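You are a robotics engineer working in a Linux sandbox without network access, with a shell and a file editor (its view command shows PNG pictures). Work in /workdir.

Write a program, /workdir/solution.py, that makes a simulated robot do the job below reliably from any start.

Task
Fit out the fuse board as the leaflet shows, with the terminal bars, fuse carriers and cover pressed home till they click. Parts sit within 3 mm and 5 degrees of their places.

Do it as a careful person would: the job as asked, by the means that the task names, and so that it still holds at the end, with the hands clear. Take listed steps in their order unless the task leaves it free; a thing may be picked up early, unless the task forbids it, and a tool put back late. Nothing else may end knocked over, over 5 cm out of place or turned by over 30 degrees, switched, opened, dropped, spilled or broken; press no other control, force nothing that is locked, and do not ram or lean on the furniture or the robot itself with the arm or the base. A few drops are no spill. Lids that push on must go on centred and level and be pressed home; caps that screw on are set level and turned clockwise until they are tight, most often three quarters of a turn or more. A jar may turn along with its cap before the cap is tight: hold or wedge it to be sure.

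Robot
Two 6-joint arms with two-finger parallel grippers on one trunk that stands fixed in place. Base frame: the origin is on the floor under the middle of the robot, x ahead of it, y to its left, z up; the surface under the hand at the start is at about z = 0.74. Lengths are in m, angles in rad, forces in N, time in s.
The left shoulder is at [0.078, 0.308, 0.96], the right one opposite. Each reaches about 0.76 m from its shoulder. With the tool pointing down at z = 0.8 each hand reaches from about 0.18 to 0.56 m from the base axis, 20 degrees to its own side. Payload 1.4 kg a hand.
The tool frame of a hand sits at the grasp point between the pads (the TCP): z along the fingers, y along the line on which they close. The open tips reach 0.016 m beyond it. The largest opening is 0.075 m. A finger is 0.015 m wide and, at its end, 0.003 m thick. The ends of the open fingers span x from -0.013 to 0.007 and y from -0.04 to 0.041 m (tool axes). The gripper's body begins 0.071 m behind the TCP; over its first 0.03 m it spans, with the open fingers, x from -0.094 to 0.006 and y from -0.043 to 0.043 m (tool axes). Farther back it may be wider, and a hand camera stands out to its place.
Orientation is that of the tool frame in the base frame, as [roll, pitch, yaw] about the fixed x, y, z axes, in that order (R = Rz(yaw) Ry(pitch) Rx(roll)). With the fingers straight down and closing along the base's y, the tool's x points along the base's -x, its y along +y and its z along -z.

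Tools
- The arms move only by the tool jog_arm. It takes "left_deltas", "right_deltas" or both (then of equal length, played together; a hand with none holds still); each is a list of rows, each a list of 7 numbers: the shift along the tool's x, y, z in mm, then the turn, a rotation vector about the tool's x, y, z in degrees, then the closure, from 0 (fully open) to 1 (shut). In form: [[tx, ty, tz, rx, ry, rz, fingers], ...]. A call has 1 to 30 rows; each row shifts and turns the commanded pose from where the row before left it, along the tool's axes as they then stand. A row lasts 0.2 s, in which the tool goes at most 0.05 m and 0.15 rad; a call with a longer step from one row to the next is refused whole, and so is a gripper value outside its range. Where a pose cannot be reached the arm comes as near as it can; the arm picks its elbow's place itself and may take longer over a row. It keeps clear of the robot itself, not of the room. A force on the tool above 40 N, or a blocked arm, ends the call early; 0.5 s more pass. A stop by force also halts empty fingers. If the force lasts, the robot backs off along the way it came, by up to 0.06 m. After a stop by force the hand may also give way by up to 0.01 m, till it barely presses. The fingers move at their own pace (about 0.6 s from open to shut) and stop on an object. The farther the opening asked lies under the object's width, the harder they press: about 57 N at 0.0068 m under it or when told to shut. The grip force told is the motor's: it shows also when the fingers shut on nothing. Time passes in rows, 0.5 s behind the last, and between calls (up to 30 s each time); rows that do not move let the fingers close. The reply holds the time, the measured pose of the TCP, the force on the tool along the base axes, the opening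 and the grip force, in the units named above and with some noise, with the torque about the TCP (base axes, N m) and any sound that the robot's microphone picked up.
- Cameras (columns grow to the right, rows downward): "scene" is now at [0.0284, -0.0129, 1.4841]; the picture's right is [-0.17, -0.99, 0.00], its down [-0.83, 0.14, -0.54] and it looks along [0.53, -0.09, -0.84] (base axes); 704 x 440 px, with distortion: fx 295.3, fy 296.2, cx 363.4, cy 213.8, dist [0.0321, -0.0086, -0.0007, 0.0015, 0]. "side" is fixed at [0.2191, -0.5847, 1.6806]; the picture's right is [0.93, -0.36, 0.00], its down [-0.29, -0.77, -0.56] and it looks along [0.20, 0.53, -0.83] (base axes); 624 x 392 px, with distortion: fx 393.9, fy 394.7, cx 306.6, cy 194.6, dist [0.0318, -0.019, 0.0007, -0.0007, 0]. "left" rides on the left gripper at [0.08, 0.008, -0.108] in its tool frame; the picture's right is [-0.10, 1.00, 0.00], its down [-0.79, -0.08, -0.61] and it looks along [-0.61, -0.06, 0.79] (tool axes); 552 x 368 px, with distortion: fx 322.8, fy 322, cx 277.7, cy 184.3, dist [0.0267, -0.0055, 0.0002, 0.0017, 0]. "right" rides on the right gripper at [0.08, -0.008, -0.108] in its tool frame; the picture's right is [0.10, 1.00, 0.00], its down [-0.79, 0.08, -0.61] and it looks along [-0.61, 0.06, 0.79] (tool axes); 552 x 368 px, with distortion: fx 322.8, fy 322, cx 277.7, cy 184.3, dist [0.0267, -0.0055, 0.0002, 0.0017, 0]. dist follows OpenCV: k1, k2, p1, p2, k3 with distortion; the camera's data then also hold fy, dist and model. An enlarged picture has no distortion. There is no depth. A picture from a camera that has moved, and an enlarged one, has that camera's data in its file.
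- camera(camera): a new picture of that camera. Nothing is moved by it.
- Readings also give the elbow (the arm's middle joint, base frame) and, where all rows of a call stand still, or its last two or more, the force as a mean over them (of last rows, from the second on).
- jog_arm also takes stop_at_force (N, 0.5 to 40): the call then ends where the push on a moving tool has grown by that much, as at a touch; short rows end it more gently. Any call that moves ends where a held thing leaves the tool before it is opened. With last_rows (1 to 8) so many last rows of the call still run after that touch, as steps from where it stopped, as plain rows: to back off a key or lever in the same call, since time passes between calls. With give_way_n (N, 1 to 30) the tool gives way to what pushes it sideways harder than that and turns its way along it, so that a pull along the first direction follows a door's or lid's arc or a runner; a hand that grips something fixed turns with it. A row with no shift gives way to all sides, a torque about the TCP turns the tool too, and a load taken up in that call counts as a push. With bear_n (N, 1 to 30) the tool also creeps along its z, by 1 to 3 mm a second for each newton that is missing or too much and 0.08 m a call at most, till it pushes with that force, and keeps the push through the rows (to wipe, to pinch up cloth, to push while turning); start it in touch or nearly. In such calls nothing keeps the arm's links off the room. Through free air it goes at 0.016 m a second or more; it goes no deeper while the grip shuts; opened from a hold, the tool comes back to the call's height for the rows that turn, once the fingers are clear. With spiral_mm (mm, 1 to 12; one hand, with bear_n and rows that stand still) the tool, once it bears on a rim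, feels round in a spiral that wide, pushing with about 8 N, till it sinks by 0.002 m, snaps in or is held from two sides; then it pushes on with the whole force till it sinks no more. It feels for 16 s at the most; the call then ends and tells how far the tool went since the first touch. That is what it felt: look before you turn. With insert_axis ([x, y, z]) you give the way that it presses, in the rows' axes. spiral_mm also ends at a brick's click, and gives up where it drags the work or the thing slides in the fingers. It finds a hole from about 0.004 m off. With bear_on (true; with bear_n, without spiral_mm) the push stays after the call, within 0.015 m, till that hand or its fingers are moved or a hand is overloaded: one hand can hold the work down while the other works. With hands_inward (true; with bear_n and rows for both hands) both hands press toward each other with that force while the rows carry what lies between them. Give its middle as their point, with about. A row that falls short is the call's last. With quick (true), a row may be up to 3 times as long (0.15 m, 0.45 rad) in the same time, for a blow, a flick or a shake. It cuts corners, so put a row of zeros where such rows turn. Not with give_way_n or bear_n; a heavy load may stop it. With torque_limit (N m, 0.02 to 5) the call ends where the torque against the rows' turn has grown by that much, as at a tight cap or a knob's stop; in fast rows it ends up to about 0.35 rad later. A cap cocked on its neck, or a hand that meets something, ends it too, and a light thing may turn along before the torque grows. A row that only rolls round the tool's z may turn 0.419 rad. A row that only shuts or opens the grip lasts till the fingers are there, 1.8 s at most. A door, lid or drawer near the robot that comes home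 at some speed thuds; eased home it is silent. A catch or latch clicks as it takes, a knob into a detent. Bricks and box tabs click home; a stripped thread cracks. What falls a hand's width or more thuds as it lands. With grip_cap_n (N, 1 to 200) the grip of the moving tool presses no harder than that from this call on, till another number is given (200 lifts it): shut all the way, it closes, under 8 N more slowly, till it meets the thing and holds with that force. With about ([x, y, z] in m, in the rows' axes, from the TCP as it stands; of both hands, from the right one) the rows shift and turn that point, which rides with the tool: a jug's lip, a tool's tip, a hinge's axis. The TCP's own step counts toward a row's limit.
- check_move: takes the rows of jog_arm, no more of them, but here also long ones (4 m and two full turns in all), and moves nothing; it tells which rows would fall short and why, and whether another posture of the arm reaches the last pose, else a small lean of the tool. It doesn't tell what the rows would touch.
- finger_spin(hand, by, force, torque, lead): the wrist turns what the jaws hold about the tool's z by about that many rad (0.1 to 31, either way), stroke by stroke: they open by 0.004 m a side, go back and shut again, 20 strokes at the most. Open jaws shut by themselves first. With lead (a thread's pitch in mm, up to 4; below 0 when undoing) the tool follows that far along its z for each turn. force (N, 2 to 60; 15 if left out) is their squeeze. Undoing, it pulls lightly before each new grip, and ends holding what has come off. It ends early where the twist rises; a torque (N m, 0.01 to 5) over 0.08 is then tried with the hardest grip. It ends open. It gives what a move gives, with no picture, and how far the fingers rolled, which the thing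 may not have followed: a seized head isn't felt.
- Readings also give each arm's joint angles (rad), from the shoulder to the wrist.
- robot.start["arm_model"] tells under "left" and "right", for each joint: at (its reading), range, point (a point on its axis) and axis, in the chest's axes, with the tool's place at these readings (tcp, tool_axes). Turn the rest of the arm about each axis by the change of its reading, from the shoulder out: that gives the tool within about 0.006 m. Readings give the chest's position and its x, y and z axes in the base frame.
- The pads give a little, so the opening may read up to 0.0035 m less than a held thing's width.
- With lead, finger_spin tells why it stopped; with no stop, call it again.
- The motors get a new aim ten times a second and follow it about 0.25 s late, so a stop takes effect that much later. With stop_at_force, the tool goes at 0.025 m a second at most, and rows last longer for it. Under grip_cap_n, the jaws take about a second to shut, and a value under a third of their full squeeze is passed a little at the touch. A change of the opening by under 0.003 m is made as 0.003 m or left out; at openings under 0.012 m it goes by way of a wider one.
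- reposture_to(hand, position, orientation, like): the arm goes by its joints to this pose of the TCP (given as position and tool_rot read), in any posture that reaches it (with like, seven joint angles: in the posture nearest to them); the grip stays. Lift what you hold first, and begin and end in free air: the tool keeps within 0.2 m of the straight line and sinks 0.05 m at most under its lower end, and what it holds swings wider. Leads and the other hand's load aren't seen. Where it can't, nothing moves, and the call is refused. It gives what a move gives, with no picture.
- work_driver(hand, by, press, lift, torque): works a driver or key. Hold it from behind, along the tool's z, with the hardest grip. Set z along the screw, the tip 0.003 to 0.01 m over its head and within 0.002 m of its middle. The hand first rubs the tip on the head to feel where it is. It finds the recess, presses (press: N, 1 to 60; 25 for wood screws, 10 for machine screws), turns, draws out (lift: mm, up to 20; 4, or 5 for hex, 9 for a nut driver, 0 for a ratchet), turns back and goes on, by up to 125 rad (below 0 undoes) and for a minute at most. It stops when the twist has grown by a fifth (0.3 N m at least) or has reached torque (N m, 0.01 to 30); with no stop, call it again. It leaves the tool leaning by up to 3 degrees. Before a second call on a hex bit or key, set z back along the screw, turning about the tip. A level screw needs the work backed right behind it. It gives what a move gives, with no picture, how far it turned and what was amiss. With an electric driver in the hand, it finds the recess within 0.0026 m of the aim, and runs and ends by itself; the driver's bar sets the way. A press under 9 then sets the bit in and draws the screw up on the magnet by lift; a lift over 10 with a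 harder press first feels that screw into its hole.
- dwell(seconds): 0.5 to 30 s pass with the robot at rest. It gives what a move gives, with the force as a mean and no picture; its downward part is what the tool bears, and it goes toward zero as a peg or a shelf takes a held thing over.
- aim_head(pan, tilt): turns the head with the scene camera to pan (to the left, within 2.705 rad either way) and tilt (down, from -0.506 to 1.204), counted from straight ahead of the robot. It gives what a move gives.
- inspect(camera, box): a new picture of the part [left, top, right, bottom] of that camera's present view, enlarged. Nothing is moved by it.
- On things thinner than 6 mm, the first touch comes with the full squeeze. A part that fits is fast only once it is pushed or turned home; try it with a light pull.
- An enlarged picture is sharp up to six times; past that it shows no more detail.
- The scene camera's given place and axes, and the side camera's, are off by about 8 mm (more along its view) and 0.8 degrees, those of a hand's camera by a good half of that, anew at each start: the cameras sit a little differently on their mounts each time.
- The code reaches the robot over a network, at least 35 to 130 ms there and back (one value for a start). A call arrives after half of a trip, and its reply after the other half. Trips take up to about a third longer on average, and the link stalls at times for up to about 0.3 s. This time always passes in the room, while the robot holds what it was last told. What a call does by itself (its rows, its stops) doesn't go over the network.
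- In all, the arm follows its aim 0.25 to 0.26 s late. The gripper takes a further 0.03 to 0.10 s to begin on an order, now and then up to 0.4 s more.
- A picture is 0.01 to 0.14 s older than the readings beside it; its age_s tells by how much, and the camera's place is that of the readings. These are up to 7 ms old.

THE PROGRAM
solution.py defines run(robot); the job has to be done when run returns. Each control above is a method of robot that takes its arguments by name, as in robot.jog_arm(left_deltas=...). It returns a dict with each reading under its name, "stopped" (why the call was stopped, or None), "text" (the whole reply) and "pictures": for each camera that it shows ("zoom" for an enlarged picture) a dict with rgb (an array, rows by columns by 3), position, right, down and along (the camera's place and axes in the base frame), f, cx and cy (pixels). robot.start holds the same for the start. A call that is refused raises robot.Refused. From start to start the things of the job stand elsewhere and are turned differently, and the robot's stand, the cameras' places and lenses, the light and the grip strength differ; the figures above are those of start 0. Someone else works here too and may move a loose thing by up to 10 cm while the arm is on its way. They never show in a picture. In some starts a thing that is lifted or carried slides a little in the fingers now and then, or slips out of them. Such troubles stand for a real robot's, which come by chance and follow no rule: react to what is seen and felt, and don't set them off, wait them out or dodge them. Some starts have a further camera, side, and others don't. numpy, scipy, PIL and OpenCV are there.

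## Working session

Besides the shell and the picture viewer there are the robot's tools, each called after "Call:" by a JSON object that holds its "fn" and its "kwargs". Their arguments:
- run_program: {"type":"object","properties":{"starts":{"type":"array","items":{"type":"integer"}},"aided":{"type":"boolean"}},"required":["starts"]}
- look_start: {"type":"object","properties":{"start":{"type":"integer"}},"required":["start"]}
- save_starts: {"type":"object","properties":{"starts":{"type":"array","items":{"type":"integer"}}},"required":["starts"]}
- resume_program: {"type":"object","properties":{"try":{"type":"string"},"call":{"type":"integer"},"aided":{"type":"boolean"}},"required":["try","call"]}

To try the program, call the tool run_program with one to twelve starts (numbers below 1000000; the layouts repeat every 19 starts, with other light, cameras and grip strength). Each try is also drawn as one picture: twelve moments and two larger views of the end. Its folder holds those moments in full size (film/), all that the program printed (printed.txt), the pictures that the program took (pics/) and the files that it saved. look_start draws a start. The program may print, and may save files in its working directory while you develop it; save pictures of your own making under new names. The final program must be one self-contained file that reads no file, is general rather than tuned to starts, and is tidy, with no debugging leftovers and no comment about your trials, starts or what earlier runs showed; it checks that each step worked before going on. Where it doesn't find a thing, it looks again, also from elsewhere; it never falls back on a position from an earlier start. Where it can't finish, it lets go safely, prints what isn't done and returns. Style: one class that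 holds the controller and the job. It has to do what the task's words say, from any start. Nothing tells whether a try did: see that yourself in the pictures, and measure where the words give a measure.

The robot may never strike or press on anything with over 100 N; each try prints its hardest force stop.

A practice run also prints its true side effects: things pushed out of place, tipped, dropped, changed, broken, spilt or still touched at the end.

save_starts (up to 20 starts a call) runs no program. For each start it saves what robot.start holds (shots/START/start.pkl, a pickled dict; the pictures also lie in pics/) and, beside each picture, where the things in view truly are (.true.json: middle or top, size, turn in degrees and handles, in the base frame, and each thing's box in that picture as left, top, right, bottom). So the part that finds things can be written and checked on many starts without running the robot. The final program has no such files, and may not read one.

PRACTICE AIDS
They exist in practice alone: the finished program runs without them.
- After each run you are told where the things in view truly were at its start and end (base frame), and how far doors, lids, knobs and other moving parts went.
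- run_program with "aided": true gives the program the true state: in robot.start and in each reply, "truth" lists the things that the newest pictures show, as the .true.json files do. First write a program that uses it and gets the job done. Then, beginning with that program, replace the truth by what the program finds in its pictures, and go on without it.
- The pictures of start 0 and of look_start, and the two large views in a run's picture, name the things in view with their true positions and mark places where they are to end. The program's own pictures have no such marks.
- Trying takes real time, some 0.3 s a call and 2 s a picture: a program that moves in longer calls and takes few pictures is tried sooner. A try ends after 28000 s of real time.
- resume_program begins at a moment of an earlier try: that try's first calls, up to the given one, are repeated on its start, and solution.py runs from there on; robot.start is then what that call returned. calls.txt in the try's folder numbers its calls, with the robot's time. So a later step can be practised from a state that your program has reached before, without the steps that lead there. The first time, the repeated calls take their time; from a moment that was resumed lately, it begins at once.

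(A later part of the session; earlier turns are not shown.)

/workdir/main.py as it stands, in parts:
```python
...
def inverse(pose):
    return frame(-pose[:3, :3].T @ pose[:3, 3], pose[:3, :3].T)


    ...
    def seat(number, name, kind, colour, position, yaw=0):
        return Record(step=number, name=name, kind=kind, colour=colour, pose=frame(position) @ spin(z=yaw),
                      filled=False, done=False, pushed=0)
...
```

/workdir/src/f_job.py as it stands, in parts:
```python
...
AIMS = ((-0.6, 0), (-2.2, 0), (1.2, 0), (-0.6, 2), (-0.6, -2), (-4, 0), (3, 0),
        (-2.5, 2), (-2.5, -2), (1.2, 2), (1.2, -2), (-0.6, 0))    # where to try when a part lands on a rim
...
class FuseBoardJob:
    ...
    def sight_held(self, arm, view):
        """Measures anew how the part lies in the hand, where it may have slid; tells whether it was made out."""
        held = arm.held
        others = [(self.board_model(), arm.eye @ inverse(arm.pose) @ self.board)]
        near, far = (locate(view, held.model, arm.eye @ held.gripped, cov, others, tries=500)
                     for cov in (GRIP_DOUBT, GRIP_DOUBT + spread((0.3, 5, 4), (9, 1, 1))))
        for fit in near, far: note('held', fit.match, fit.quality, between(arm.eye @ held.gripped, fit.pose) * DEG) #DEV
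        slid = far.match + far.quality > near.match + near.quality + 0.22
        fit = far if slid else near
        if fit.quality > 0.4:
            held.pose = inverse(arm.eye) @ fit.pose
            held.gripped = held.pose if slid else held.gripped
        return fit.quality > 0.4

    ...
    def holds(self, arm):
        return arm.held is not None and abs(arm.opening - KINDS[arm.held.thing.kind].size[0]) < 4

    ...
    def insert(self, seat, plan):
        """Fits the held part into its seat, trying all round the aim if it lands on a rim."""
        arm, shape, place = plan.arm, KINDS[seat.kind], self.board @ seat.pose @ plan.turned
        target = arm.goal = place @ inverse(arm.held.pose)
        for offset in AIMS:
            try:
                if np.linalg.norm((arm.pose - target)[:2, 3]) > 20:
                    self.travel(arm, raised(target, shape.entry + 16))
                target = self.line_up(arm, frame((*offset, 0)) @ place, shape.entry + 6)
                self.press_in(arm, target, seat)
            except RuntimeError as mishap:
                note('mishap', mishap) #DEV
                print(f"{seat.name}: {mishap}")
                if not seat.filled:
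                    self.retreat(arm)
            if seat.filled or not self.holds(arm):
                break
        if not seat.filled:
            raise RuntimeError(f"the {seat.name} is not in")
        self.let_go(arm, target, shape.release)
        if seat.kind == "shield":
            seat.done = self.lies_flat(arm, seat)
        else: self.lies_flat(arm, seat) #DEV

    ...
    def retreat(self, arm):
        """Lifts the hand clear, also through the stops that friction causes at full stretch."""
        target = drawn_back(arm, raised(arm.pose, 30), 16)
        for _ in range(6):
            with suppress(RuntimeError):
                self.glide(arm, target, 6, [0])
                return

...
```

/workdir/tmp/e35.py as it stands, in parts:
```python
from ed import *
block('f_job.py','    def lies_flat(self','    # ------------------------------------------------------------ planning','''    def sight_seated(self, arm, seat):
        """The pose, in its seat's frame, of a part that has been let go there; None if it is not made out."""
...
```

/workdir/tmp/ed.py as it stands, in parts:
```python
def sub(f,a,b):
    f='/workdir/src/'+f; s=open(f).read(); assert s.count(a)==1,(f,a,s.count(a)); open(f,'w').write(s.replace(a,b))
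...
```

```bash
cd /workdir; cat tmp/exam.py; cat tmp/shots.py; cat src/dev.py; cat build.py resume.py; cat tmp/s_drop.py
```

```text
import sys,time; sys.path.insert(0,'/workdir'); sys.path.insert(0,'/workdir/tmp')
from shots import *
QUARTER_TURNS = [frame(axes=axes.round()) for axes in Rotation.create_group("O").as_matrix()]

def middle_of(kind):
    return frame((0, 0, KINDS[kind].base + KINDS[kind].size[2] / 2))

def marked_model(kind, colour):
    shape = KINDS[kind]; top = top_of(kind)
    blocks = [block(0, 0, shape.base, shape.size, colour, shape.radius)]
    if kind == "bar":
        blocks += [block(0, y, top, (5.3, 5.3, 1), "steel", weight=0) for y in SCREWS_Y]
        blocks += [block(0, y, 3.5, (10.1, 4.5, 4.5), "frame", weight=0) for y in SCREWS_Y]
    if kind == "shield":
        blocks += [block(0, y, -0.05, (7, 3, 1), "frame", weight=0) for y in BLADES_Y]
        blocks += [block(0, y, top, (10, 6.5, 0.05), "frame", weight=0) for y in BLADES_Y]
    if kind == "carrier":
        blocks += [block(0, y, -shape.below, (6, 2, shape.below), "brass") for y in BLADES_Y]
        blocks += [block(0, y, top, (13, 6, 0.05), "frame", weight=0) for y in (-13, 13)]
    return solid(blocks)

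def likeness(colours, colour):
    """From 0 to 1: how near colours are to this one, in whatever shade."""
    def angle(other):
        return np.arccos(np.minimum(colours @ (other / np.linalg.norm(other)) / (np.linalg.norm(colours, axis=-1) + 1), 1))
    colour, grounds = np.array(colour, float), np.array([RGB["table"], RGB["wood"]], float)
    return np.float32(np.clip(1 + (np.minimum(*map(angle, grounds)) - 0.5 * angle(colour)) / 0.07, 0, 1)
                      * np.clip((0.55 - angle(colour)) / 0.15, 0, 1))

def wire_scores(view, image, half, axes, middles, gap):
    """For many poses of a box (camera frame): how well its edges show in an image of colours and their likeness."""
    a, b, c, i, j = EDGES.T
    unit = np.eye(3) * half
    ends = [(2 * i - 1)[:, None] * unit[b] + (2 * j - 1)[:, None] * unit[c] + end * (unit[a] - 1.5 * np.eye(3)[a]) for end in (-1, 1)]
    first, last = (np.float32(project(view, end @ axes.transpose(0, 2, 1) + middles[:, None])) for end in ends)
    eye = -np.einsum("nij,ni->nj", axes, middles)
    widths = np.array([(eye[:, n] * (2 * sign - 1) - half[n]) * 2 * half[across] / middles[:, 2:] for n, sign, across in ((b, i, c), (c, j, b))])
    facing = (widths > 0).sum(0)
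    length = np.linalg.norm(last - first, axis=2) + 1e-3
    normal = (last - first)[..., ::-1] * np.float32((-1, 1)) / length[..., None]
    normal *= np.float32(np.sign((normal * (first - project(view, middles)[:, None])).sum(2)) * gap * view.f / middles[:, 2:])[..., None]
    line = first[:, :, None] + (last - first)[:, :, None] * np.float32(np.linspace(0.05, 0.95, 6))[:, None]
    inner, outer = (sample(image, (line + side * normal[:, :, None]).reshape(len(axes), -1, 2)).reshape(-1, 12, 6, 4) for side in (-1, 1))
    change = np.abs(inner - outer)[..., :3].sum(3) / (inner + outer + 20)[..., :3].sum(3)
    change /= change + P.c0
    rim = (inner[..., 3] * (1 - P.k * outer[..., 3]) * change).mean(2) - P.toll
    crease = (inner[..., 3] * outer[..., 3] * change).mean(2) - P.toll2
    return (length * np.choose(facing, (0, rim, P.w * crease * np.clip(widths.min(0) / 4 - 0.25, 0, 1)))).sum(1) * middles[:, 2] / view.f / (4 * half.sum())
P=Record(c0=0.04,k=0.5,toll=0.15,toll2=0.15,w=0.5)

def find_box(view, camera, size, radius, point):
    rng, half, eye = np.random.default_rng(0), np.array(size) / 2 - 0.3 * radius, inverse(camera)
    disc = project(view, apply(eye, point + rng.normal(0, 3, (1, 200, 3))))
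    image = np.dstack([view.rgb, likeness(view.rgb, np.median(sample(view.rgb, disc)[0], 0)) * view.free]); view.like=image[...,3]
    count = 1600
    flat = np.arange(count) % 4 == 0
    axes = Rotation.random(count, 0).as_matrix()
    axes[flat] = Rotation.from_euler("z", rng.uniform(0, 7, (count // 4, 1))).as_matrix() @ np.array(QUARTER_TURNS)[rng.integers(0, 24, count // 4), :3, :3]
    middles = np.tile(point, (count, 1))
    for gap in np.geomspace(4, 1, 22):
        tries = 6000 // len(flat)
        axes, middles, flat = (np.repeat(x, tries, 0) for x in (axes, middles, flat))
        twist = rng.normal(0, 1, (len(flat), 6)) * rng.uniform(0.1, 0.9, (len(flat), 1)) * gap * (np.arange(len(flat)) % tries > 0)[:, None]
        twist[flat, 3:5] = 0
        axes, middles = Rotation.from_rotvec(twist[:, 3:] * 0.05).as_matrix() @ axes, middles + twist[:, :3]
        score = wire_scores(view, image, half, eye[:3, :3] @ axes, apply(eye, middles), gap) - ((middles - point)[:, 2] / 150) ** 2
        best = score.reshape(-1, tries).argmax(1) + np.arange(0, len(flat), tries)
        best = best[np.argsort(-score[best])]
        best = np.concatenate([group[:int(0.83 * len(group)) + 1] for group in (best[flat[best]], best[~flat[best]])])
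        axes, middles, flat, score = axes[best], middles[best], flat[best], score[best]
    return [(score[n], flat[n], frame(middles[n], axes[n])) for group in (flat, ~flat) for n in np.flatnonzero(group)[np.argsort(-score[group])[:1]]]

def markings(view, model, pose):
    """How well the spots on a part's faces and its blades are where this pose has them."""
    middle = apply(pose, model.span[0].mean(1))
    steps = np.arange(-44, 44, 0.5) * view.f / middle[2]
    pixels = project(view, middle) + np.stack(np.meshgrid(steps, steps), -1)
    seen, directions = sample(view.rgb, pixels) + 1, rays(view, pixels.reshape(-1, 2))
    plain = cv2.medianBlur(seen.clip(1, 255).astype(np.uint8), 29).astype(np.float32)
    box = cast([(model, pose)], directions).box.reshape(seen.shape[:2])
    bare = cast([(Record(span=model.span[:1], colour=model.colour[:1]), pose)], directions)
    inside = np.zeros(box.shape, bool)
    for face in range(3):
        on = cv2.erode(((bare.box == 0) & (bare.face == face)).reshape(box.shape).astype(np.uint8), np.ones((5, 5))) > 0
        if on.any():
            plain[on], inside[on] = np.median(seen[on], 0), True
    odd = np.minimum(np.linalg.norm(seen - plain, axis=2) / np.linalg.norm(plain, axis=2) / P.odd, 1) ** 2
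    def hue(colours): return colours / np.sum(colours, -1, keepdims=True)
    way = hue(P.brass) - hue(plain)
    brassy = np.clip(((hue(seen) - hue(plain)) * way).sum(2) / ((way ** 2).sum(2) + 0.001) / 0.35, 0, 1)
    blade = (box > 0) & (model.weight[box] > 0)
    view.dbg = 0; view.maps=(seen,plain,odd,brassy,box)
    return (odd * (1 - brassy * (model.weight.sum() > 1)) - 0.4)[inside & (box > 0) & ~blade].sum() / 4, (brassy - 0.3)[blade].sum() / 4
P.brass=np.array([160,105,30.]); P.odd=.1

def get(o, which, rng):
    cam=o[which][1]
    if which=='head':
        k=0.5; p=load(o['headfile']); p['rgb']=cv2.resize(p['rgb'],None,fx=k,fy=k,interpolation=cv2.INTER_AREA); p['f']*=k; p['cx']=(p['cx']+.5)*k-.5; p['cy']=(p['cy']+.5)*k-.5; v=make_view(p)
    else: v=view_of(o['handfile']); hide_hand(v,*o['hand'][2:])
    c=o['centre']+(0,0,9*(o['kind']=='carrier')*np.cos(np.radians(o['truth']['tilt'])))
    e=cam[:3,3]; c=e+(c-e)*(TABLE_Z+20-e[2])/(c[2]-e[2])
    s=np.arange(-16,16.1,2); g=np.stack(np.meshgrid(s,s,[0]),-1)[:,:,0]+c
    for _ in range(3):
        px=sample(v.rgb,project(v,apply(inverse(cam),g))); w=likeness(px,np.array(RGB[o['colour']],float))**2*(px.mean(2)**4 if o['colour']=='white' else 1)
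        d=(g*w[...,None]).sum((0,1))/w.sum()-g.mean((0,1)); g=g+d
    return v,cam,g.mean((0,1))
if __name__=='__main__':
    S=shots(); rng=np.random.default_rng(0); res={}; ims=[]
    which=sys.argv[1]
    for n in (map(int,sys.argv[2:]) if len(sys.argv)>2 else range(len(S))):
        o=S[n]; v,cam,c=get(o,which,rng); t=time.time(); shape=KINDS[o['kind']]
        out=find_box(v,cam,shape.size,shape.radius,c); res[n]=out
        best=max(out,key=lambda r:r[0]+.07*r[1])
        model=marked_model(o['kind'],o['colour']); alts=[]
        for turned in QUARTER_TURNS:
            if np.allclose(np.abs(turned[:3,:3])@shape.size,shape.size) and turned[:3,1].sum()>0:
                pose=best[2]@turned@inverse(middle_of(o['kind'])); a,b=markings(v,model,inverse(cam)@pose); alts.append((a+b,a,b,np.degrees(np.arccos(np.clip(pose[2,2],-1,1))),v.dbg))
        alts.sort(key=lambda x:-x[0]); ok=abs(alts[0][3]-o['truth']['tilt'])<8
        print(n,o['kind'][0],o['colour'][0],f"{out[0][0]:.2f} {out[1][0]:.2f} t{o['truth']['tilt']}",*(f"| {a:.0f} {b:.0f} t{t:.0f}" for _,a,b,t,_ in alts[:2]),'' if ok else 'XXX',end=' ;; ' if n%2==0 else '\n')
        tl=np.degrees(np.arccos(.9999*np.abs(best[2][2,[0,2] if o['kind']=='carrier' else [2]]))); want=min(o['truth']['tilt'],180-o['truth']['tilt'])
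        ok=np.abs(tl-want).min()<7
        0 and print(f"{n}{o['kind'][0]}{o['colour'][0]} {out[0][0]:.2f} {out[1][0]:.2f}{'' if ok else ' XXX'}",end=' | ',flush=True)
        m=project(v,apply(inverse(cam),c)); r=int(v.f*42/np.linalg.norm(c-cam[:3,3]))
        im=cv2.resize(cv2.getRectSubPix(v.rgb.astype(np.uint8),(2*r,2*r),tuple(map(float,m))),(160,160),interpolation=cv2.INTER_AREA)[...,::-1].copy()
        Q=(project(v,apply(inverse(cam)@best[2],np.array(list(product((-.5,.5),repeat=3)))*shape.size))-m)*80/r+80
        far=np.linalg.norm(apply(inverse(cam)@best[2],np.array(list(product((-.5,.5),repeat=3)))*20),axis=1).argmax()
        for i in range(8):
            for k in (1,2,4):
                if not i&k and far not in (i,i|k): cv2.line(im,tuple((Q[i]*16).astype(int)),tuple((Q[i|k]*16).astype(int)),(255,0,255),1,cv2.LINE_AA,4)
        cv2.putText(im,f"{n} {'flat' if best[1] else ''}",(2,12),0,.45,(0,0,0)); ims.append(im)
    print(time.time()-t)
    cv2.imwrite('/workdir/tmp/a.png',tile(ims,8))
    pickle.dump(res,open(f'/workdir/tmp/exam_{which}.pkl','wb'))
import sys,pickle,glob; sys.path.insert(0,'/workdir')
from show import *
def shots(runs=('038','040','041')):
    out=[]
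    for run in runs:
        d=rundir(run); L=getlog(run)
        files=sorted(glob.glob(d+'/pics/*_zoom.png'),key=lambda f:int(f.split('/')[-1].split('_')[0]))
        S=pickle.load(open(d+'/shots.pkl','rb'))
        calls=sorted([o['head'][0] for o in S]+[o['hand'][0] for o in S if 'hand' in o]); assert len(calls)==len(files),(len(calls),len(files))
        for o in S:
            o['run']=run; o['headfile']=files[calls.index(o['head'][0])]; o['handfile']='hand' in o and files[calls.index(o['hand'][0])]
            w=o['truth']['name'].split(); o['kind'],o['colour']=w[2],w[0]; o['centre']=np.array(o['truth']['centre'])*1000
            out.append(o)
    return out
def view_of(f):
    p=load(f); v=make_view(p); v.raw=p['rgb']; return v
if __name__=='__main__':
    S=shots(); ims=[]
    for n,o in enumerate(S):
        t=o['truth']
        if t['tilt']>3 or o['centre'][2] not in (747,767):
            v=view_of(o['headfile']); c=project(v,apply(inverse(o['head'][1]),o['centre'])); r=int(v.f*42/800)
            im=cv2.resize(cv2.getRectSubPix(v.raw,(2*r,2*r),tuple(map(float,c))),(200,200),interpolation=cv2.INTER_AREA)[...,::-1].copy()
            cv2.putText(im,f"{n} t{t['tilt']} y{t['yaw']:.0f} z{o['centre'][2]:.0f}",(2,12),0,.45,(0,0,0)); ims.append(im)
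    print(v.f,v.size,len(S))
    cv2.imwrite('/workdir/tmp/a.png',tile(ims,6))
import pickle, time, traceback
DEG = np.array([1, 1, 1, 57.3, 57.3, 57.3])
LOG = Record(n=0, clock=0.0, fits=[], calls=[], lines=[], states={})
def note(*a):
    f = lambda x: ('[' + ' '.join(f'{v:.1f}' for v in x) + ']' if isinstance(x, np.ndarray) else f'{x:.2f}' if isinstance(x, (float, np.floating)) else str(x))
    LOG.lines.append(f'{LOG.n:4d} {LOG.clock:5.0f} ' + ' '.join(map(f, a)))
class Proxy:
    def __init__(s, robot): s._r = robot; s.start = robot.start; s.Refused = robot.Refused
    def __getattr__(s, name):
        def f(**k):
            LOG.n += 1
            r = getattr(s._r, name)(**k)
            if 'clock' in r:
                LOG.clock = r['clock']
                LOG.calls.append((LOG.n, name, k, {a: b for a, b in r.items() if a not in ('pictures', 'text')}))
                odd = [l for l in r['text'].split('\n') if not l.startswith(('left_', 'right_', 'clock', 'chest', 'head pan', 'left joints', 'right joints', 'stops so far', 'truth'))]
                if odd: note('TEXT', ' / '.join(odd)[:300])
            elif 'pictures' in r: r['pictures']['zoom']['call'] = LOG.n
            return r
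        return f
_make_view, _locate = make_view, locate
def make_view(p):
    v = _make_view(p); v.call = p.get('call'); return v
def locate(view, model, prior, cov, others=(), tries=1200):
    fit = _locate(view, model, prior, cov, others, tries)
    if tries != 300: LOG.fits.append(dict(call=view.call, free=cv2.imencode('.png', view.free)[1], model=model, prior=prior, cov=cov, others=others, tries=tries, fit=fit, line=len(LOG.lines)))
    return fit
def checkpoint(job):
    open('notes.txt', 'w').write('\n'.join(LOG.lines) + '\n')
    LOG.states[LOG.n] = pickle.dumps({k: v if k != 'whole' else Record(f=v.f, centre=v.centre, told=v.told) for k, v in vars(job).items() if k not in ('robot', 'prepare')})
_fill = FuseBoardJob.fill
def fill(self, seat):
    self.send(self.arms[0], still=1); checkpoint(self); note('checkpoint'); return _fill(self, seat)
FuseBoardJob.fill = fill
_push = FuseBoardJob.push_home
def push_home(self, seat):
    self.send(self.arms[0], still=1); checkpoint(self); note('checkpoint'); return _push(self, seat)
FuseBoardJob.push_home = push_home
def script(job): job.run()
RESUME = None
def run(robot):
    try:
        if RESUME:
            import base64, zlib
            call, blob = RESUME[min(RESUME, key=lambda c: abs(c - robot.start['clock']))]
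            job = FuseBoardJob.__new__(FuseBoardJob); vars(job).update(pickle.loads(zlib.decompress(base64.b64decode(blob)))); job.robot = Proxy(robot); LOG.n = call
            job.prepare = lambda: None; job.mirages = []
            job.loose = [make_thing(t.kind, t.colour, t.pose, t.ground) for t in job.loose]
            old = job.seats; job.seats = seats()
            for a, b in zip(old, job.seats): b.filled = a.filled; b.done = getattr(a, 'done', a.filled)
        else: job = FuseBoardJob(Proxy(robot))
        script(job)
    except Exception:
        note(traceback.format_exc()); print(traceback.format_exc()[-600:])
    finally:
        import resource; note('cpu', time.process_time(), 'MB', resource.getrusage(0).ru_maxrss / 1000)
        open('notes.txt', 'w').write('\n'.join(LOG.lines) + '\n'); pickle.dump(LOG, open('log.pkl', 'wb'))
import sys,glob,re
src=''.join(open(f).read() for f in sorted(glob.glob('/workdir/src/[a-f]_*.py')))
open('/workdir/main.py','w').write(src)
if 'final' in sys.argv: out=''.join(l for l in src.splitlines(True) if not l.rstrip().endswith('#DEV'))
else: out=src+'\n'+open('/workdir/src/dev.py').read()+''.join(open(f).read() for f in sys.argv[1:])
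open('/workdir/solution.py','w').write(out)
"""python3 resume.py RUN CALL [RUN CALL ...] [extra files] -> solution.py that goes on from those checkpoints (chosen by the clock)"""
import sys,subprocess,base64,zlib
from show import getlog,rundir
args=[a for a in sys.argv[1:] if not a.endswith('.py')]
subprocess.run(['python3','build.py',*[a for a in sys.argv[1:] if a.endswith('.py')]])
out={}
for run,call in zip(args[::2],map(int,args[1::2])):
    L=getlog(run); assert call in L.states, sorted(L.states)
    out[[r['clock'] for n,_,_,r in L.calls if n==call][0]]=(call,base64.b64encode(zlib.compress(L.states[call]))); print(rundir(run),call)
open('solution.py','a').write(f"\nRESUME = {out!r}\n")

def script(job):
    rng = np.random.default_rng(int(abs(job.arms[0].read[0, 3] * 100)))
    job.prepare()
    real = job.robot
    class Dropper:
        Refused = real.Refused; count = None
        def __getattr__(s, name): return getattr(real, name)
        def jog_arm(s, **k):
            (key, rows), = k.items()
            if s.count is not None and len(rows) > 6:
                arm = job.working; arm.closure = float(1 - (arm.opening + 5) / 75)
                rows = rows[:s.count + 5]
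                for row in rows[s.count:]: row[6] = arm.closure
                s.count = None
                reply = real.jog_arm(**{key: rows}); job.take_readings(reply); job.hold_still(arm, reply); raise RuntimeError('dropped')
            return real.jog_arm(**k)
    job.robot = Dropper()
    order = [0, 1, 2, 4, 5, 7, 9, 10, 11, 12, 13, 14, 15, 16, 17]
    dropped = []
    for n in order:
        seat = job.seats[n]; shape = KINDS[seat.kind]
        things = [t for t in job.loose if (t.kind, t.colour) == (seat.kind, seat.colour)]
        try:
            hands = job.hands(-35, 52) if seat.kind == 'bar' else job.ways_to_set(things[0], job.board @ seat.pose, job.hands(*shape.leans), shape.tilts)
            ways = [(w.cost + 0.3 * abs(h[1]), i, h, w) for i, t in enumerate(things) for h, w in job.ways_to_take(t, t.pose, hands).items()]
            if not ways: note('no way', seat.name); continue
            _, i, h, w = min(ways, key=lambda w: w[0]); arm = job.arms[h[0]]
            plan = Record(thing=things[i], arm=arm, lean=h[1], take=w, spot=None)
            if not job.pick(plan): continue
            job.robot.count = int(rng.integers(0, 5))
            note('== drop', seat.name, things[i].pose[:2, 3], h, job.robot.count)
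            job.travel(arm, drawn_back(arm, raised(job.board @ seat.pose @ inverse(arm.held.pose), 40), 9))
        except RuntimeError as e:
            note('  ', e, job.working.pose[:3, 3]); job.working.held = None; job.robot.count = None
            job.set_fingers(job.working, 40)
    for arm in job.arms: job.park(arm)
    for y in (-340, 0, 340): job.zoom_on(job.head, (290, 810), (y - 240, y + 240))
    job.send(job.arms[0], still=1); checkpoint(job); note('checkpoint')
```

```bash
cd /workdir; cat tmp/ed.py; cat tmp/moved.py; cat n.sh; cat show.py | head -60
cat > tmp/e36.py <<'E'
from ed import *
sub('f_job.py','''        slid = far.match + far.quality > near.match + near.quality + 0.22
        fit = far if slid else near
        if fit.quality > 0.4:
            held.pose = inverse(arm.eye) @ fit.pose
            held.gripped = held.pose if slid else held.gripped
''','''        fit = far if far.match + far.quality > near.match + near.quality + 0.22 else near
        if fit.quality > 0.4:
            held.pose = inverse(arm.eye) @ fit.pose
''')
sub('f_job.py','''        target = arm.goal = place @ inverse(arm.held.pose)
        for offset in AIMS:
''','''        target = arm.goal = place @ inverse(arm.held.pose)
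        mishaps = 0
        for offset in AIMS:
''')
sub('f_job.py','''                if not seat.filled:
                    self.retreat(arm)
            if seat.filled or not self.holds(arm):
''','''                arm.held.pose, mishaps = arm.held.gripped, mishaps + 1
                if not seat.filled:
                    self.retreat(arm)
            if seat.filled or not self.holds(arm) or mishaps == 4:
''')
E
```

```text
def sub(f,a,b):
    f='/workdir/src/'+f; s=open(f).read(); assert s.count(a)==1,(f,a,s.count(a)); open(f,'w').write(s.replace(a,b))
def block(f,a,b,new):
    f='/workdir/src/'+f; s=open(f).read(); i=s.index(a); j=s.index(b,i+1); open(f,'w').write(s[:i]+new+s[j:])
import sys; sys.path.insert(0,'/workdir/tmp')
from plans import *
kind=sys.argv[1]; rng=np.random.default_rng(int(sys.argv[2])); bad=0; N=int(sys.argv[3])
for n in range(N):
    s=rng.integers(19); job=setup(s); o=[]
    ts=[t for t in job.loose if t.kind==kind]; t=ts[rng.integers(len(ts))]; old=t.pose
    while 1:
        a=rng.uniform(0,6.28); r=rng.uniform(30,100); t.pose=frame((r*np.cos(a),r*np.sin(a),0))@old@spin(z=rng.uniform(-25,25))
        if clearance(apply(t.pose,surface_points(t.model)),job.obstacles(t))>12 and t.pose[0,3]<785: break
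    start=t.pose
    def put_down(arm): p=job.last; o.append(f'[relay {p.thing.pose[:2,3]} {desc(p)}]'); p.thing.pose=p.spot; job.loose.append(p.thing)
    def drag(p): o.append(f'[DRAG {p.thing.pose[:2,3]} {desc(p)} by {p.shift[:2]}]'); p.thing.pose=frame(p.shift)@p.thing.pose
    def pick(p): job.loose=[t for t in job.loose if t is not p.thing]; job.working=p.arm; job.last=p; p.arm.held=Record(pose=np.eye(4)); return True
    def insert(seat,p): seat.filled=True; o.append(f'{p.arm.name[0]}{p.lean}')
    job.put_down,job.drag,job.pick,job.insert=put_down,drag,pick,insert
    order=list(KINDS); job.loose=[x for x in job.loose if order.index(x.kind)>=order.index(kind)]
    for seat in job.seats:
        if order.index(seat.kind)<order.index(kind): seat.filled=True
        if seat.kind==kind:
            try: job.fill(seat)
            except RuntimeError as e: o.append(f'FAIL {e};'); bad+=1
    if any('FAIL' in x for x in o) or 'v' in sys.argv: print(s,t.colour,start[:2,3],f'{heading(start):.0f}',*o,flush=True)
print('bad',bad,'of',N)
#!/bin/bash
# n.sh RUN [from-call] [to-call] : notes without tracebacks (RUN may be 026_start20)
grep -v "^ *File\|^    \+[^ 0-9]\|^Trace" $(ls -d runs/$1* | head -1)/notes.txt | awk -v f=${2:-0} -v t=${3:-99999} '($1+0>=f && $1+0<=t) || $1+0==0' | sed 's/; the commanded pose is now the measured one//; s/(the readings are from after the stop)//; s/the force on the tool passed its limit/FORCE/' | cut -c1-170
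"""python3 show.py RUN call[,call..] [cols] [crop x0,y0,x1,y1] [zoom] [nofit] -> tmp/a.png with the fits drawn"""
import sys,pickle,glob
from main import *
from util import load,tile
def rundir(r): return sorted(glob.glob(f'/workdir/runs/{r}*'))[0]
def picfile(run,call):
    d=rundir(run)
    calls=[int(l.split()[0]) for l in open(d+'/calls.txt') if l.split()[-1]=='inspect']
    files=sorted(glob.glob(d+'/pics/*_zoom.png'),key=lambda f:int(f.split('/')[-1].split('_')[0]))
    return files[calls.index(call)-len(calls)]
def getview(run,f):
    p=load(picfile(run,f['call'])); v=make_view(p); v.raw=p['rgb']; v.free=cv2.imdecode(f['free'],0); return v
def getlog(run):
    L=pickle.load(open(rundir(run)+"/log.pkl","rb"))
    for f in L.fits:
        for m in [f["model"]]+[o[0] for o in f["others"]]:
            if not hasattr(m,"grooves"): m.grooves=np.zeros((0,3))
    return L
def draw(im,v,model,pose,others,zoom,col):
    o=outline(v,model,pose,others,True)
    for (u,w),c in zip(project(v,apply(pose,o.points)),o.crease):
        u,w=int(round((u+.5)*zoom-.5)),int(round((w+.5)*zoom-.5))
        if 0<=u<im.shape[1] and 0<=w<im.shape[0]: cv2.circle(im,(u,w),int(zoom>1.4),(255,255,0) if c else col,-1)
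if __name__=='__main__':
    run=sys.argv[1]; L=getlog(run); ims=[]; zoom=float(sys.argv[5]) if len(sys.argv)>5 else 1
    for c in map(int,sys.argv[2].split(',')):
        im=cv2.resize(cv2.imread(picfile(run,c)),None,fx=zoom,fy=zoom,interpolation=cv2.INTER_CUBIC)
        im=(255*(im/255.)**.7).astype(np.uint8)
        for f in L.fits:
            if f['call']==c and 'nofit' not in sys.argv: draw(im,getview(run,f),f['model'],f['fit'].pose,f['others'],zoom,(255,0,255) if len(f['model'].span)>10 else (0,255,0))
        if len(sys.argv)>4 and ',' in sys.argv[4]:
            x0,y0,x1,y1=[int(int(x)*zoom) for x in sys.argv[4].split(',')]; im=im[y0:y1,x0:x1].copy()
        cv2.putText(im,str(c),(3,14),0,.5,(255,255,255)); ims.append(im)
    cv2.imwrite('/workdir/tmp/a.png',tile(ims,int(sys.argv[3]) if len(sys.argv)>3 else 3))
```

```bash
cd /workdir/tmp && python3 e36.py && cd .. && python3 build.py && python3 -c "import solution" && grep -l "not where it was" runs/0[23]*/notes.txt | head -30; grep -h "not where it was" runs/0[23]*/notes.txt | cut -c1-90 | head -30
```

```text
runs/026_start20/notes.txt
runs/029_start57/notes.txt
runs/029_start58/notes.txt
runs/029_start64/notes.txt
runs/029_start66/notes.txt
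runs/029_start69/notes.txt
runs/031_start76/notes.txt
runs/031_start78/notes.txt
runs/031_start80/notes.txt
runs/031_start84/notes.txt
runs/033_start89/notes.txt
runs/033_start90/notes.txt
runs/036_start91/notes.txt
runs/036_start94/notes.txt
  61   151 MISHAP the brass bar is not where it was
 117   293 MISHAP the brass bar is not where it was
  40   102 MISHAP the brass bar is not where it was
 266   610 MISHAP the brass bar is not where it was
 278   653 MISHAP the brass bar is not where it was
 290   695 MISHAP the brass bar is not where it was
 300   736 MISHAP the brass bar is not where it was
 645  1290 MISHAP the white carrier is not where it was
 655  1312 MISHAP the white carrier is not where it was
  44   105 MISHAP the brass bar is not where it was
 188   441 MISHAP the brass bar is not where it was
 464   931 MISHAP the red carrier is not where it was
 212   489 MISHAP the brass bar is not where it was
 645  1342 MISHAP the red carrier is not where it was
 657  1364 MISHAP the red carrier is not where it was
 238   486 MISHAP the brass bar is not where it was
 611  1227 MISHAP the red shield is not where it was
 215   439 MISHAP the brass bar is not where it was
 226   480 MISHAP the brass bar is not where it was
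 237   521 MISHAP the brass bar is not where it was
 248   562 MISHAP the brass bar is not where it was
 259   602 MISHAP the brass bar is not where it was
 270   643 MISHAP the brass bar is not where it was
  40    92 MISHAP the brass bar is not where it was
  98   218 MISHAP the brass bar is not where it was
 127   301 MISHAP the brass bar is not where it was
 143   350 MISHAP the brass bar is not where it was
 160   401 MISHAP the brass bar is not where it was
 171   438 MISHAP the brass bar is not where it was
 188   487 MISHAP the brass bar is not where it was
```

Call:
{"fn": "run_program", "kwargs": {"starts": [95,96,97,98]}}

```text
start 95: the program ran to its end; ended at 1893 s after 917 calls; force stops 0; side effects: none; picture: runs/042_start95/film.png
truly, at the start (base frame, m): green fuse shield middle [0.379, 0.273, 0.747], turned -100.0 degrees; red fuse shield middle [0.566, 0.333, 0.747], turned -104.0 degrees; white fuse shield middle [0.483, 0.4, 0.747], turned -65.0 degrees; blue fuse shield middle [0.379, 0.107, 0.747], turned -64.0 degrees; red fuse shield middle [0.527, 0.279, 0.747], turned -93.0 degrees; yellow fuse shield middle [0.382, 0.206, 0.747], turned -78.0 degrees; white fuse shield middle [0.483, 0.35, 0.747], turned -84.0 degrees; blue fuse shield middle [0.524, 0.22, 0.747], turned -96.0 degrees; green fuse carrier middle [0.429, -0.437, 0.767], turned -77.0 degrees; red fuse carrier middle [0.394, -0.285, 0.767], turned -77.0 degrees; white fuse carrier middle [0.484, -0.318, 0.767], turned -77.0 degrees; blue fuse carrier middle [0.418, -0.387, 0.767], turned -77.0 degrees; red fuse carrier middle [0.507, -0.419, 0.767], turned -77.0 degrees; yellow fuse carrier middle [0.472, -0.267, 0.767], turned -77.0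 degrees; white fuse carrier middle [0.406, -0.336, 0.767], turned -77.0 degrees; blue fuse carrier middle [0.496, -0.369, 0.767], turned -77.0 degrees
truly, at the end (base frame, m): green fuse shield middle [0.528, 0.128, 0.788], turned -90.0 degrees; red fuse shield middle [0.528, 0.1, 0.788], turned -90.0 degrees; white fuse shield middle [0.528, -0.04, 0.788], turned -90.0 degrees; blue fuse shield middle [0.528, 0.044, 0.788], turned -90.0 degrees; red fuse shield middle [0.528, 0.016, 0.788], turned -90.0 degrees; yellow fuse shield middle [0.528, -0.012, 0.788], turned -90.0 degrees; white fuse shield middle [0.528, 0.072, 0.788], turned -90.0 degrees; blue fuse shield middle [0.528, -0.068, 0.788], turned -90.0 degrees; green fuse carrier middle [0.528, 0.129, 0.796], turned -90.0 degrees; red fuse carrier middle [0.528, 0.101, 0.796], turned -90.0 degrees; white fuse carrier middle [0.528, 0.073, 0.796], turned -90.0 degrees; blue fuse carrier middle [0.528, -0.067, 0.796], turned -91.0 degrees; red fuse carrier middle [0.528, 0.017, 0.796], turned -90.0 degrees; yellow fuse carrier middle [0.528, -0.011, 0.796], turned -90.0 degrees; white fuse carrier middle [0.528, -0.039, 0.796], turned -90.0 degrees; blue fuse carrier middle [0.528, 0.045, 0.796], turned -90.0 degrees
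terminal bar 2: the brass bar is not where it was
terminal bar 2: the terminal bar 2 is not in
The fuse board is fitted out.

start 96: the program ran to its end; ended at 1377 s after 726 calls; force stops 0; side effects: none; picture: runs/042_start96/film.png
truly, at the start (base frame, m): green fuse shield middle [0.368, 0.201, 0.747], turned -81.0 degrees; red fuse shield middle [0.545, 0.349, 0.747], turned -90.0 degrees; white fuse shield middle [0.436, 0.297, 0.747], turned -83.0 degrees; blue fuse shield middle [0.409, 0.144, 0.747], turned -102.0 degrees; red fuse shield middle [0.674, 0.167, 0.747], turned -88.0 degrees; yellow fuse shield middle [0.352, 0.286, 0.747], turned -118.0 degrees; white fuse shield middle [0.559, 0.44, 0.747], turned -86.0 degrees; blue fuse shield middle [0.565, 0.251, 0.747], turned -94.0 degrees; green fuse carrier middle [0.43, -0.413, 0.767], turned -84.0 degrees; red fuse carrier middle [0.415, -0.257, 0.767], turned -84.0 degrees; white fuse carrier middle [0.5, -0.301, 0.767], turned -84.0 degrees; blue fuse carrier middle [0.425, -0.361, 0.767], turned -84.0 degrees; red fuse carrier middle [0.51, -0.405, 0.767], turned -84.0 degrees; yellow fuse carrier middle [0.495, -0.25, 0.767], turned -84.0 degrees; white fuse carrier middle [0.42, -0.309, 0.767], turned -84.0 degrees; blue fuse carrier middle [0.505, -0.353, 0.767], turned -84.0 degrees
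truly, at the end (base frame, m): green fuse shield middle [0.528, 0.128, 0.788], turned -90.0 degrees; red fuse shield middle [0.528, 0.1, 0.788], turned -90.0 degrees; white fuse shield middle [0.528, -0.04, 0.788], turned -90.0 degrees; blue fuse shield middle [0.528, 0.044, 0.788], turned -90.0 degrees; red fuse shield middle [0.528, 0.016, 0.788], turned -90.0 degrees; yellow fuse shield middle [0.528, -0.012, 0.788], turned -90.0 degrees; white fuse shield middle [0.528, 0.072, 0.788], turned -90.0 degrees; blue fuse shield middle [0.528, -0.068, 0.788], turned -90.0 degrees; green fuse carrier middle [0.528, 0.129, 0.797], turned -90.0 degrees; red fuse carrier middle [0.528, 0.101, 0.796], turned -90.0 degrees; white fuse carrier middle [0.528, -0.039, 0.796], turned -90.0 degrees; blue fuse carrier middle [0.528, -0.068, 0.796], turned -90.0 degrees; red fuse carrier middle [0.528, 0.017, 0.796], turned -90.0 degrees; yellow fuse carrier middle [0.528, -0.011, 0.796], turned -90.0 degrees; white fuse carrier middle [0.528, 0.073, 0.796], turned -90.0 degrees; blue fuse carrier middle [0.528, 0.045, 0.796], turned -90.0 degrees
terminal bar 2: the right arm was stopped: stopped in row 9 (right hand): the held thing left the tool; the commanded pose is now the measured one
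terminal bar 2: the brass bar is not where it was
The fuse board is fitted out.

start 97: the program ran to its end; ended at 292 s after 147 calls; force stops 0; side effects: none; picture: runs/042_start97/film.png
truly, at the start (base frame, m): green fuse shield middle [0.406, 0.278, 0.747], turned -82.0 degrees; red fuse shield middle [0.56, 0.331, 0.747], turned -93.0 degrees; white fuse shield middle [0.412, 0.402, 0.747], turned -92.0 degrees; blue fuse shield middle [0.402, 0.223, 0.747], turned -88.0 degrees; red fuse shield middle [0.5, 0.285, 0.747], turned -99.0 degrees; yellow fuse shield middle [0.378, 0.341, 0.747], turned -114.0 degrees; white fuse shield middle [0.54, 0.389, 0.747], turned -100.0 degrees; blue fuse shield middle [0.537, 0.22, 0.747], turned -88.0 degrees; green fuse carrier middle [0.388, -0.37, 0.767], turned -111.0 degrees; red fuse carrier middle [0.444, -0.224, 0.767], turned -111.0 degrees; white fuse carrier middle [0.5, -0.302, 0.767], turned -111.0 degrees; blue fuse carrier middle [0.407, -0.321, 0.767], turned -111.0 degrees; red fuse carrier middle [0.462, -0.399, 0.767], turned -111.0 degrees; yellow fuse carrier middle [0.519, -0.254, 0.767], turned -111.0 degrees; white fuse carrier middle [0.426, -0.273, 0.767], turned -111.0 degrees; blue fuse carrier middle [0.481, -0.35, 0.767], turned -111.0 degrees
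truly, at the end (base frame, m): green fuse shield middle [0.406, 0.278, 0.747], turned -82.0 degrees; red fuse shield middle [0.56, 0.331, 0.747], turned -93.0 degrees; white fuse shield middle [0.412, 0.402, 0.747], turned -92.0 degrees; blue fuse shield middle [0.402, 0.223, 0.747], turned -88.0 degrees; red fuse shield middle [0.5, 0.285, 0.747], turned -99.0 degrees; yellow fuse shield middle [0.378, 0.341, 0.747], turned -114.0 degrees; white fuse shield middle [0.54, 0.389, 0.747], turned -100.0 degrees; blue fuse shield middle [0.537, 0.22, 0.747], turned -88.0 degrees; green fuse carrier middle [0.388, -0.37, 0.767], turned -111.0 degrees; red fuse carrier middle [0.444, -0.224, 0.767], turned -111.0 degrees; white fuse carrier middle [0.5, -0.302, 0.767], turned -111.0 degrees; blue fuse carrier middle [0.407, -0.321, 0.767], turned -111.0 degrees; red fuse carrier middle [0.462, -0.399, 0.767], turned -111.0 degrees; yellow fuse carrier middle [0.519, -0.254, 0.767], turned -111.0 degrees; white fuse carrier middle [0.426, -0.273, 0.767], turned -111.0 degrees; blue fuse carrier middle [0.481, -0.35, 0.767], turned -111.0 degrees
terminal bar 2: the right arm was stopped: stopped in row 4 (right hand): the held thing left the tool; the commanded pose is now the measured one
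terminal bar 2: the terminal bar 2 is not in
terminal bar 2: the right arm was stopped: out of reach
terminal bar 2: the right arm was stopped: out of reach
terminal bar 2: the right arm was stopped: out of reach
terminal bar 2: the right arm was stopped: out of reach
terminal bar 2: the right arm was stopped: out of reach
terminal bar 2: the right arm was stopped: out of reach
Stopping: the terminal bar 2 could not be fitted.
Not done: terminal bar 2, green shield of way 1, red shield of way 2, white shield of way 3, blue shield of way 4, red shield of way 5, yellow shield of way 6, white shield of way 7, blue shield of way 8, green carrier of way 1, red carrier of way 2, white carrier of way 3, blue carrier of way 4, red carrier of way 5, yellow carrier of way 6, white carrier of way 7, blue carrier of way 8, cover.

start 98: the program ran to its end; ended at 1631 s after 832 calls; force stops 0; side effects: none; picture: runs/042_start98/film.png
truly, at the start (base frame, m): green fuse shield middle [0.391, 0.178, 0.747], turned -110.0 degrees; red fuse shield middle [0.48, 0.28, 0.747], turned -76.0 degrees; white fuse shield middle [0.456, 0.426, 0.747], turned -110.0 degrees; blue fuse shield middle [0.4, 0.233, 0.747], turned -93.0 degrees; red fuse shield middle [0.58, 0.292, 0.747], turned -75.0 degrees; yellow fuse shield middle [0.435, 0.346, 0.747], turned -66.0 degrees; white fuse shield middle [0.621, 0.382, 0.747], turned -122.0 degrees; blue fuse shield middle [0.579, 0.241, 0.747], turned -80.0 degrees; green fuse carrier middle [0.428, -0.414, 0.767], turned -72.0 degrees; red fuse carrier middle [0.379, -0.266, 0.767], turned -72.0 degrees; white fuse carrier middle [0.471, -0.29, 0.767], turned -72.0 degrees; blue fuse carrier middle [0.412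, -0.365, 0.767], turned -72.0 degrees; red fuse carrier middle [0.504, -0.389, 0.767], turned -72.0 degrees; yellow fuse carrier middle [0.455, -0.241, 0.767], turned -72.0 degrees; white fuse carrier middle [0.396, -0.316, 0.767], turned -72.0 degrees; blue fuse carrier middle [0.488, -0.34, 0.767], turned -72.0 degrees
truly, at the end (base frame, m): green fuse shield middle [0.528, 0.128, 0.788], turned -90.0 degrees; red fuse shield middle [0.528, 0.016, 0.788], turned -90.0 degrees; white fuse shield middle [0.528, 0.072, 0.788], turned -90.0 degrees; blue fuse shield middle [0.528, -0.068, 0.788], turned -90.0 degrees; red fuse shield middle [0.528, 0.1, 0.788], turned -90.0 degrees; yellow fuse shield middle [0.528, -0.012, 0.788], turned -90.0 degrees; white fuse shield middle [0.528, -0.04, 0.788], turned -90.0 degrees; blue fuse shield middle [0.528, 0.044, 0.788], turned -90.0 degrees; green fuse carrier middle [0.528, 0.129, 0.797], turned -90.0 degrees; red fuse carrier middle [0.528, 0.101, 0.796], turned -90.0 degrees; white fuse carrier middle [0.528, 0.073, 0.796], turned -90.0 degrees; blue fuse carrier middle [0.528, -0.068, 0.796], turned -90.0 degrees; red fuse carrier middle [0.528, 0.017, 0.796], turned -90.0 degrees; yellow fuse carrier middle [0.528, -0.011, 0.796], turned -91.0 degrees; white fuse carrier middle [0.528, -0.039, 0.796], turned -91.0 degrees; blue fuse carrier middle [0.528, 0.045, 0.796], turned -91.0 degrees
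green carrier of way 1: the green carrier of way 1 does not click
cover: the fingers do not get down beside the brown cover
The fuse board is fitted out.
```

```bash
cd /workdir; ./n.sh 042_start97 85 147 | grep -v "settle" | head -70; echo ------; ./n.sh 042_start95 | grep -n "MISHAP\|==\|mishap" | head -14; echo -----; ./n.sh 042_start96 | grep "MISHAP\|==\|mishap\|TEXT.*stop" | head -14; echo ----;  ./n.sh 042_start98 | grep "MISHAP\|== push\|mishap\|TEXT.*stop" | head -14
```

```text
  86   191 board 0.85 0.82 [0.1 -0.2 -0.5 -0.1 0.0 -0.1] [0.2 0.2 0.2 0.1 0.1 0.1]
  86   191 seated 0.76 0.73 [0.1 -0.0 2.5 0.1 0.1 -0.1]
  87   192 checkpoint
  87   192 == push terminal bar 1 left False 0 [-11.8 -43.9 -28.4] 17.87
  91   199 board 0.83 0.66 [0.1 -0.8 -0.0 0.1 -0.2 -0.2] [0.2 0.2 0.3 0.2 0.2 0.1]
  91   199 seated 0.58 0.89 [-1.4 -0.2 3.0 -0.2 -2.9 -0.1]
  93   204 down [1.2 -0.3 3.0]
  94   206 bear 4 [0.0 0.0] [3.1 -2.3 4.5] [1.0 -0.4 3.7] [0.1 -0.1 -0.2] False
  95   208 TEXT heard: snap
  95   208 bear 10 [0.0 0.0] [1.2 0.0 10.4] [-0.2 -0.5 3.4] [-0.0 -0.1 0.1] True
  99   213 board 0.87 0.51 [1.3 -0.8 -0.2 0.0 -0.0 0.0] [0.1 0.2 0.2 0.2 0.2 0.1]
  99   213 seated 0.62 0.93 [-1.2 -0.1 1.6 0.0 -3.0 0.2]
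 100   214 checkpoint
 100   214 == relay [643.0 -377.4] right 0 -20 0 26.00 127.92 [360.0 -120.0] 0.00
 107   235 loose 0.71 0.97 [1.2 -0.9 -1.5 -0.2 0.2 -0.1]
 109   237 loose 0.69 0.78 [0.6 0.1 0.1 -0.0 0.0 -0.0]
 111   242 gripped [-1.0 0.5 -0.7] 9.20
 118   257 bear 2 [0.0 0.0] [2.6 1.6 2.1] [-0.5 1.5 2.6] [-0.0 -0.3 -0.2] None
 119   258 eased [-0.2 1.2 1.8]
 121   262 == terminal bar 2 right -30 0 0 24.00 61.67 tilt -10.00
 124   264 loose 0.64 0.99 [-0.3 -0.4 2.6 0.0 0.1 0.9]
 126   266 loose 0.54 0.97 [-0.1 0.3 0.1 0.1 -0.0 0.3]
 128   271 gripped [-0.4 -0.1 1.9] 9.20
 130   275 TEXT stopped in row 4 (right hand): the held thing left the tool
 131   275 mishap the right arm was stopped: stopped in row 4 (right hand): the held thing left the tool
 132   277 MISHAP the terminal bar 2 is not in
 134   281 TEXT right hand out of reach, approached as far as the arm can: row 2 (row 2: joint 4 at its end (1 is at the shoulder); short by 0.005 m and 0.0 rad)
 135   282 MISHAP the right arm was stopped: out of reach
 136   282 TEXT right hand out of reach, approached as far as the arm can: row 1 (row 1: joint 4 at its end (1 is at the shoulder); short by 0.006 m and 0.0 rad)
 137   283 MISHAP the right arm was stopped: out of reach
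 138   284 TEXT right hand out of reach, approached as far as the arm can: row 1 (row 1: joint 4 at its end (1 is at the shoulder); short by 0.007 m and 0.0 rad)
 139   285 MISHAP the right arm was stopped: out of reach
 140   286 TEXT right hand out of reach, approached as far as the arm can: row 1 (row 1: joint 4 at its end (1 is at the shoulder); short by 0.006 m and 0.0 rad)
 141   286 MISHAP the right arm was stopped: out of reach
 142   287 TEXT right hand out of reach, approached as far as the arm can: row 1 (row 1: joint 4 at its end (1 is at the shoulder); short by 0.005 m and 0.0 rad)
 143   288 MISHAP the right arm was stopped: out of reach
 144   289 TEXT right hand out of reach, approached as far as the arm can: row 1 (row 1: joint 4 at its end (1 is at the shoulder); short by 0.006 m and 0.0 rad)
 145   290 MISHAP the right arm was stopped: out of reach
 146   291 TEXT right hand out of reach, approached as far as the arm can: row 1 (row 1: joint 4 at its end (1 is at the shoulder); short by 0.005 m and 0.0 rad)
 147   292 cpu 48.79 MB 342.80
------
13:  39    88 == relay [633.1 -395.1] right -10 14 0 26.00 95.99 [360.0 -60.0] -45.00
24:  59   139 == terminal bar 1 left -25 0 0 24.00 44.01 tilt 6.00
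47:  89   211 == push terminal bar 1 left False 0 [-11.8 -43.9 -28.4] 17.89
60: 106   241 == relay [668.6 -185.4] right 44 0 -50 60.00 126.72 [360.0 -120.0] 45.00
71: 128   296 == terminal bar 2 right -30 0 0 24.00 42.75 tilt -8.00
76: 134   306 MISHAP the brass bar is not where it was
81: 144   343 == terminal bar 2 right -20 0 0 24.00 45.70 tilt -10.00
236: 256   565 MISHAP the terminal bar 2 is not in
243: 271   607 == terminal bar 2 right -30 0 0 24.00 73.13 tilt -8.00
278: 307   686 == push terminal bar 2 right False 0 [5.2 -39.8 14.4] 17.06
293: 326   722 == green shield of way 1 left 10 0 0 36.00 12.50 tilt 0.00
317: 355   777 == red shield of way 2 left 15 0 0 36.00 18.76 tilt 0.00
383: 411   882 == white shield of way 3 left 15 0 0 36.00 18.76 tilt 0.00
406: 436   928 == blue shield of way 4 left 20 0 0 36.00 21.26 tilt 0.00
-----
  43    86 == relay [642.0 -241.6] right -10 14 0 26.00 79.85 [360.0 -120.0] -45.00
  62   130 == terminal bar 1 left -15 0 0 24.00 33.41 tilt 4.00
  89   183 == push terminal bar 1 left False 0 [-10.5 -39.1 -28.8] 17.72
 103   207 == drag [781.9 -269.6] right [-135.0 1.6 0.0]
 120   246 == relay [648.8 -271.4] right 0 20 0 26.00 90.10 [360.0 -120.0] 0.00
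 131   266 TEXT stopped in row 9 (right hand): the held thing left the tool
 132   267 MISHAP the right arm was stopped: stopped in row 9 (right hand): the held thing left the tool
 139   291 == relay [655.8 -271.5] right 10 20 0 26.00 105.73 [360.0 -120.0] 0.00
 142   302 MISHAP the brass bar is not where it was
 149   326 == relay [585.5 -258.4] right 0 -8 0 24.00 70.26 [360.0 -120.0] 0.00
 167   364 == terminal bar 2 right -30 0 0 24.00 47.82 tilt -8.00
 191   410 == push terminal bar 2 right False 0 [5.2 -39.8 14.4] 17.05
 204   434 == green shield of way 1 left 10 0 0 36.00 12.50 tilt 0.00
 235   489 == red shield of way 2 left 10 0 0 36.00 16.26 tilt 0.00
----
  89   197 == push terminal bar 1 left False 0 [-5.2 -39.8 -14.4] 17.67
 146   311 == push terminal bar 2 right False 0 [-3.9 -29.8 -14.7] 16.91
 430   818 TEXT stopped in row 6 (right hand): the arm was blocked
 436   826 == push green carrier of way 1 left True 36.00 [0.3 -30.0 0.9] 20.45
 452   862 MISHAP the green carrier of way 1 does not click
 459   880 == push green carrier of way 1 left True 36.00 [0.2 -20.0 1.0] 20.43
 509   985 TEXT stopped in row 6 (right hand): the arm was blocked
 515   993 == push red carrier of way 2 left True 26.00 [0.3 -35.0 0.9] 20.10
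 564  1099 == push white carrier of way 3 left True 26.00 [0.3 -35.0 0.9] 19.60
 738  1447 MISHAP the fingers do not get down beside the brown cover
```

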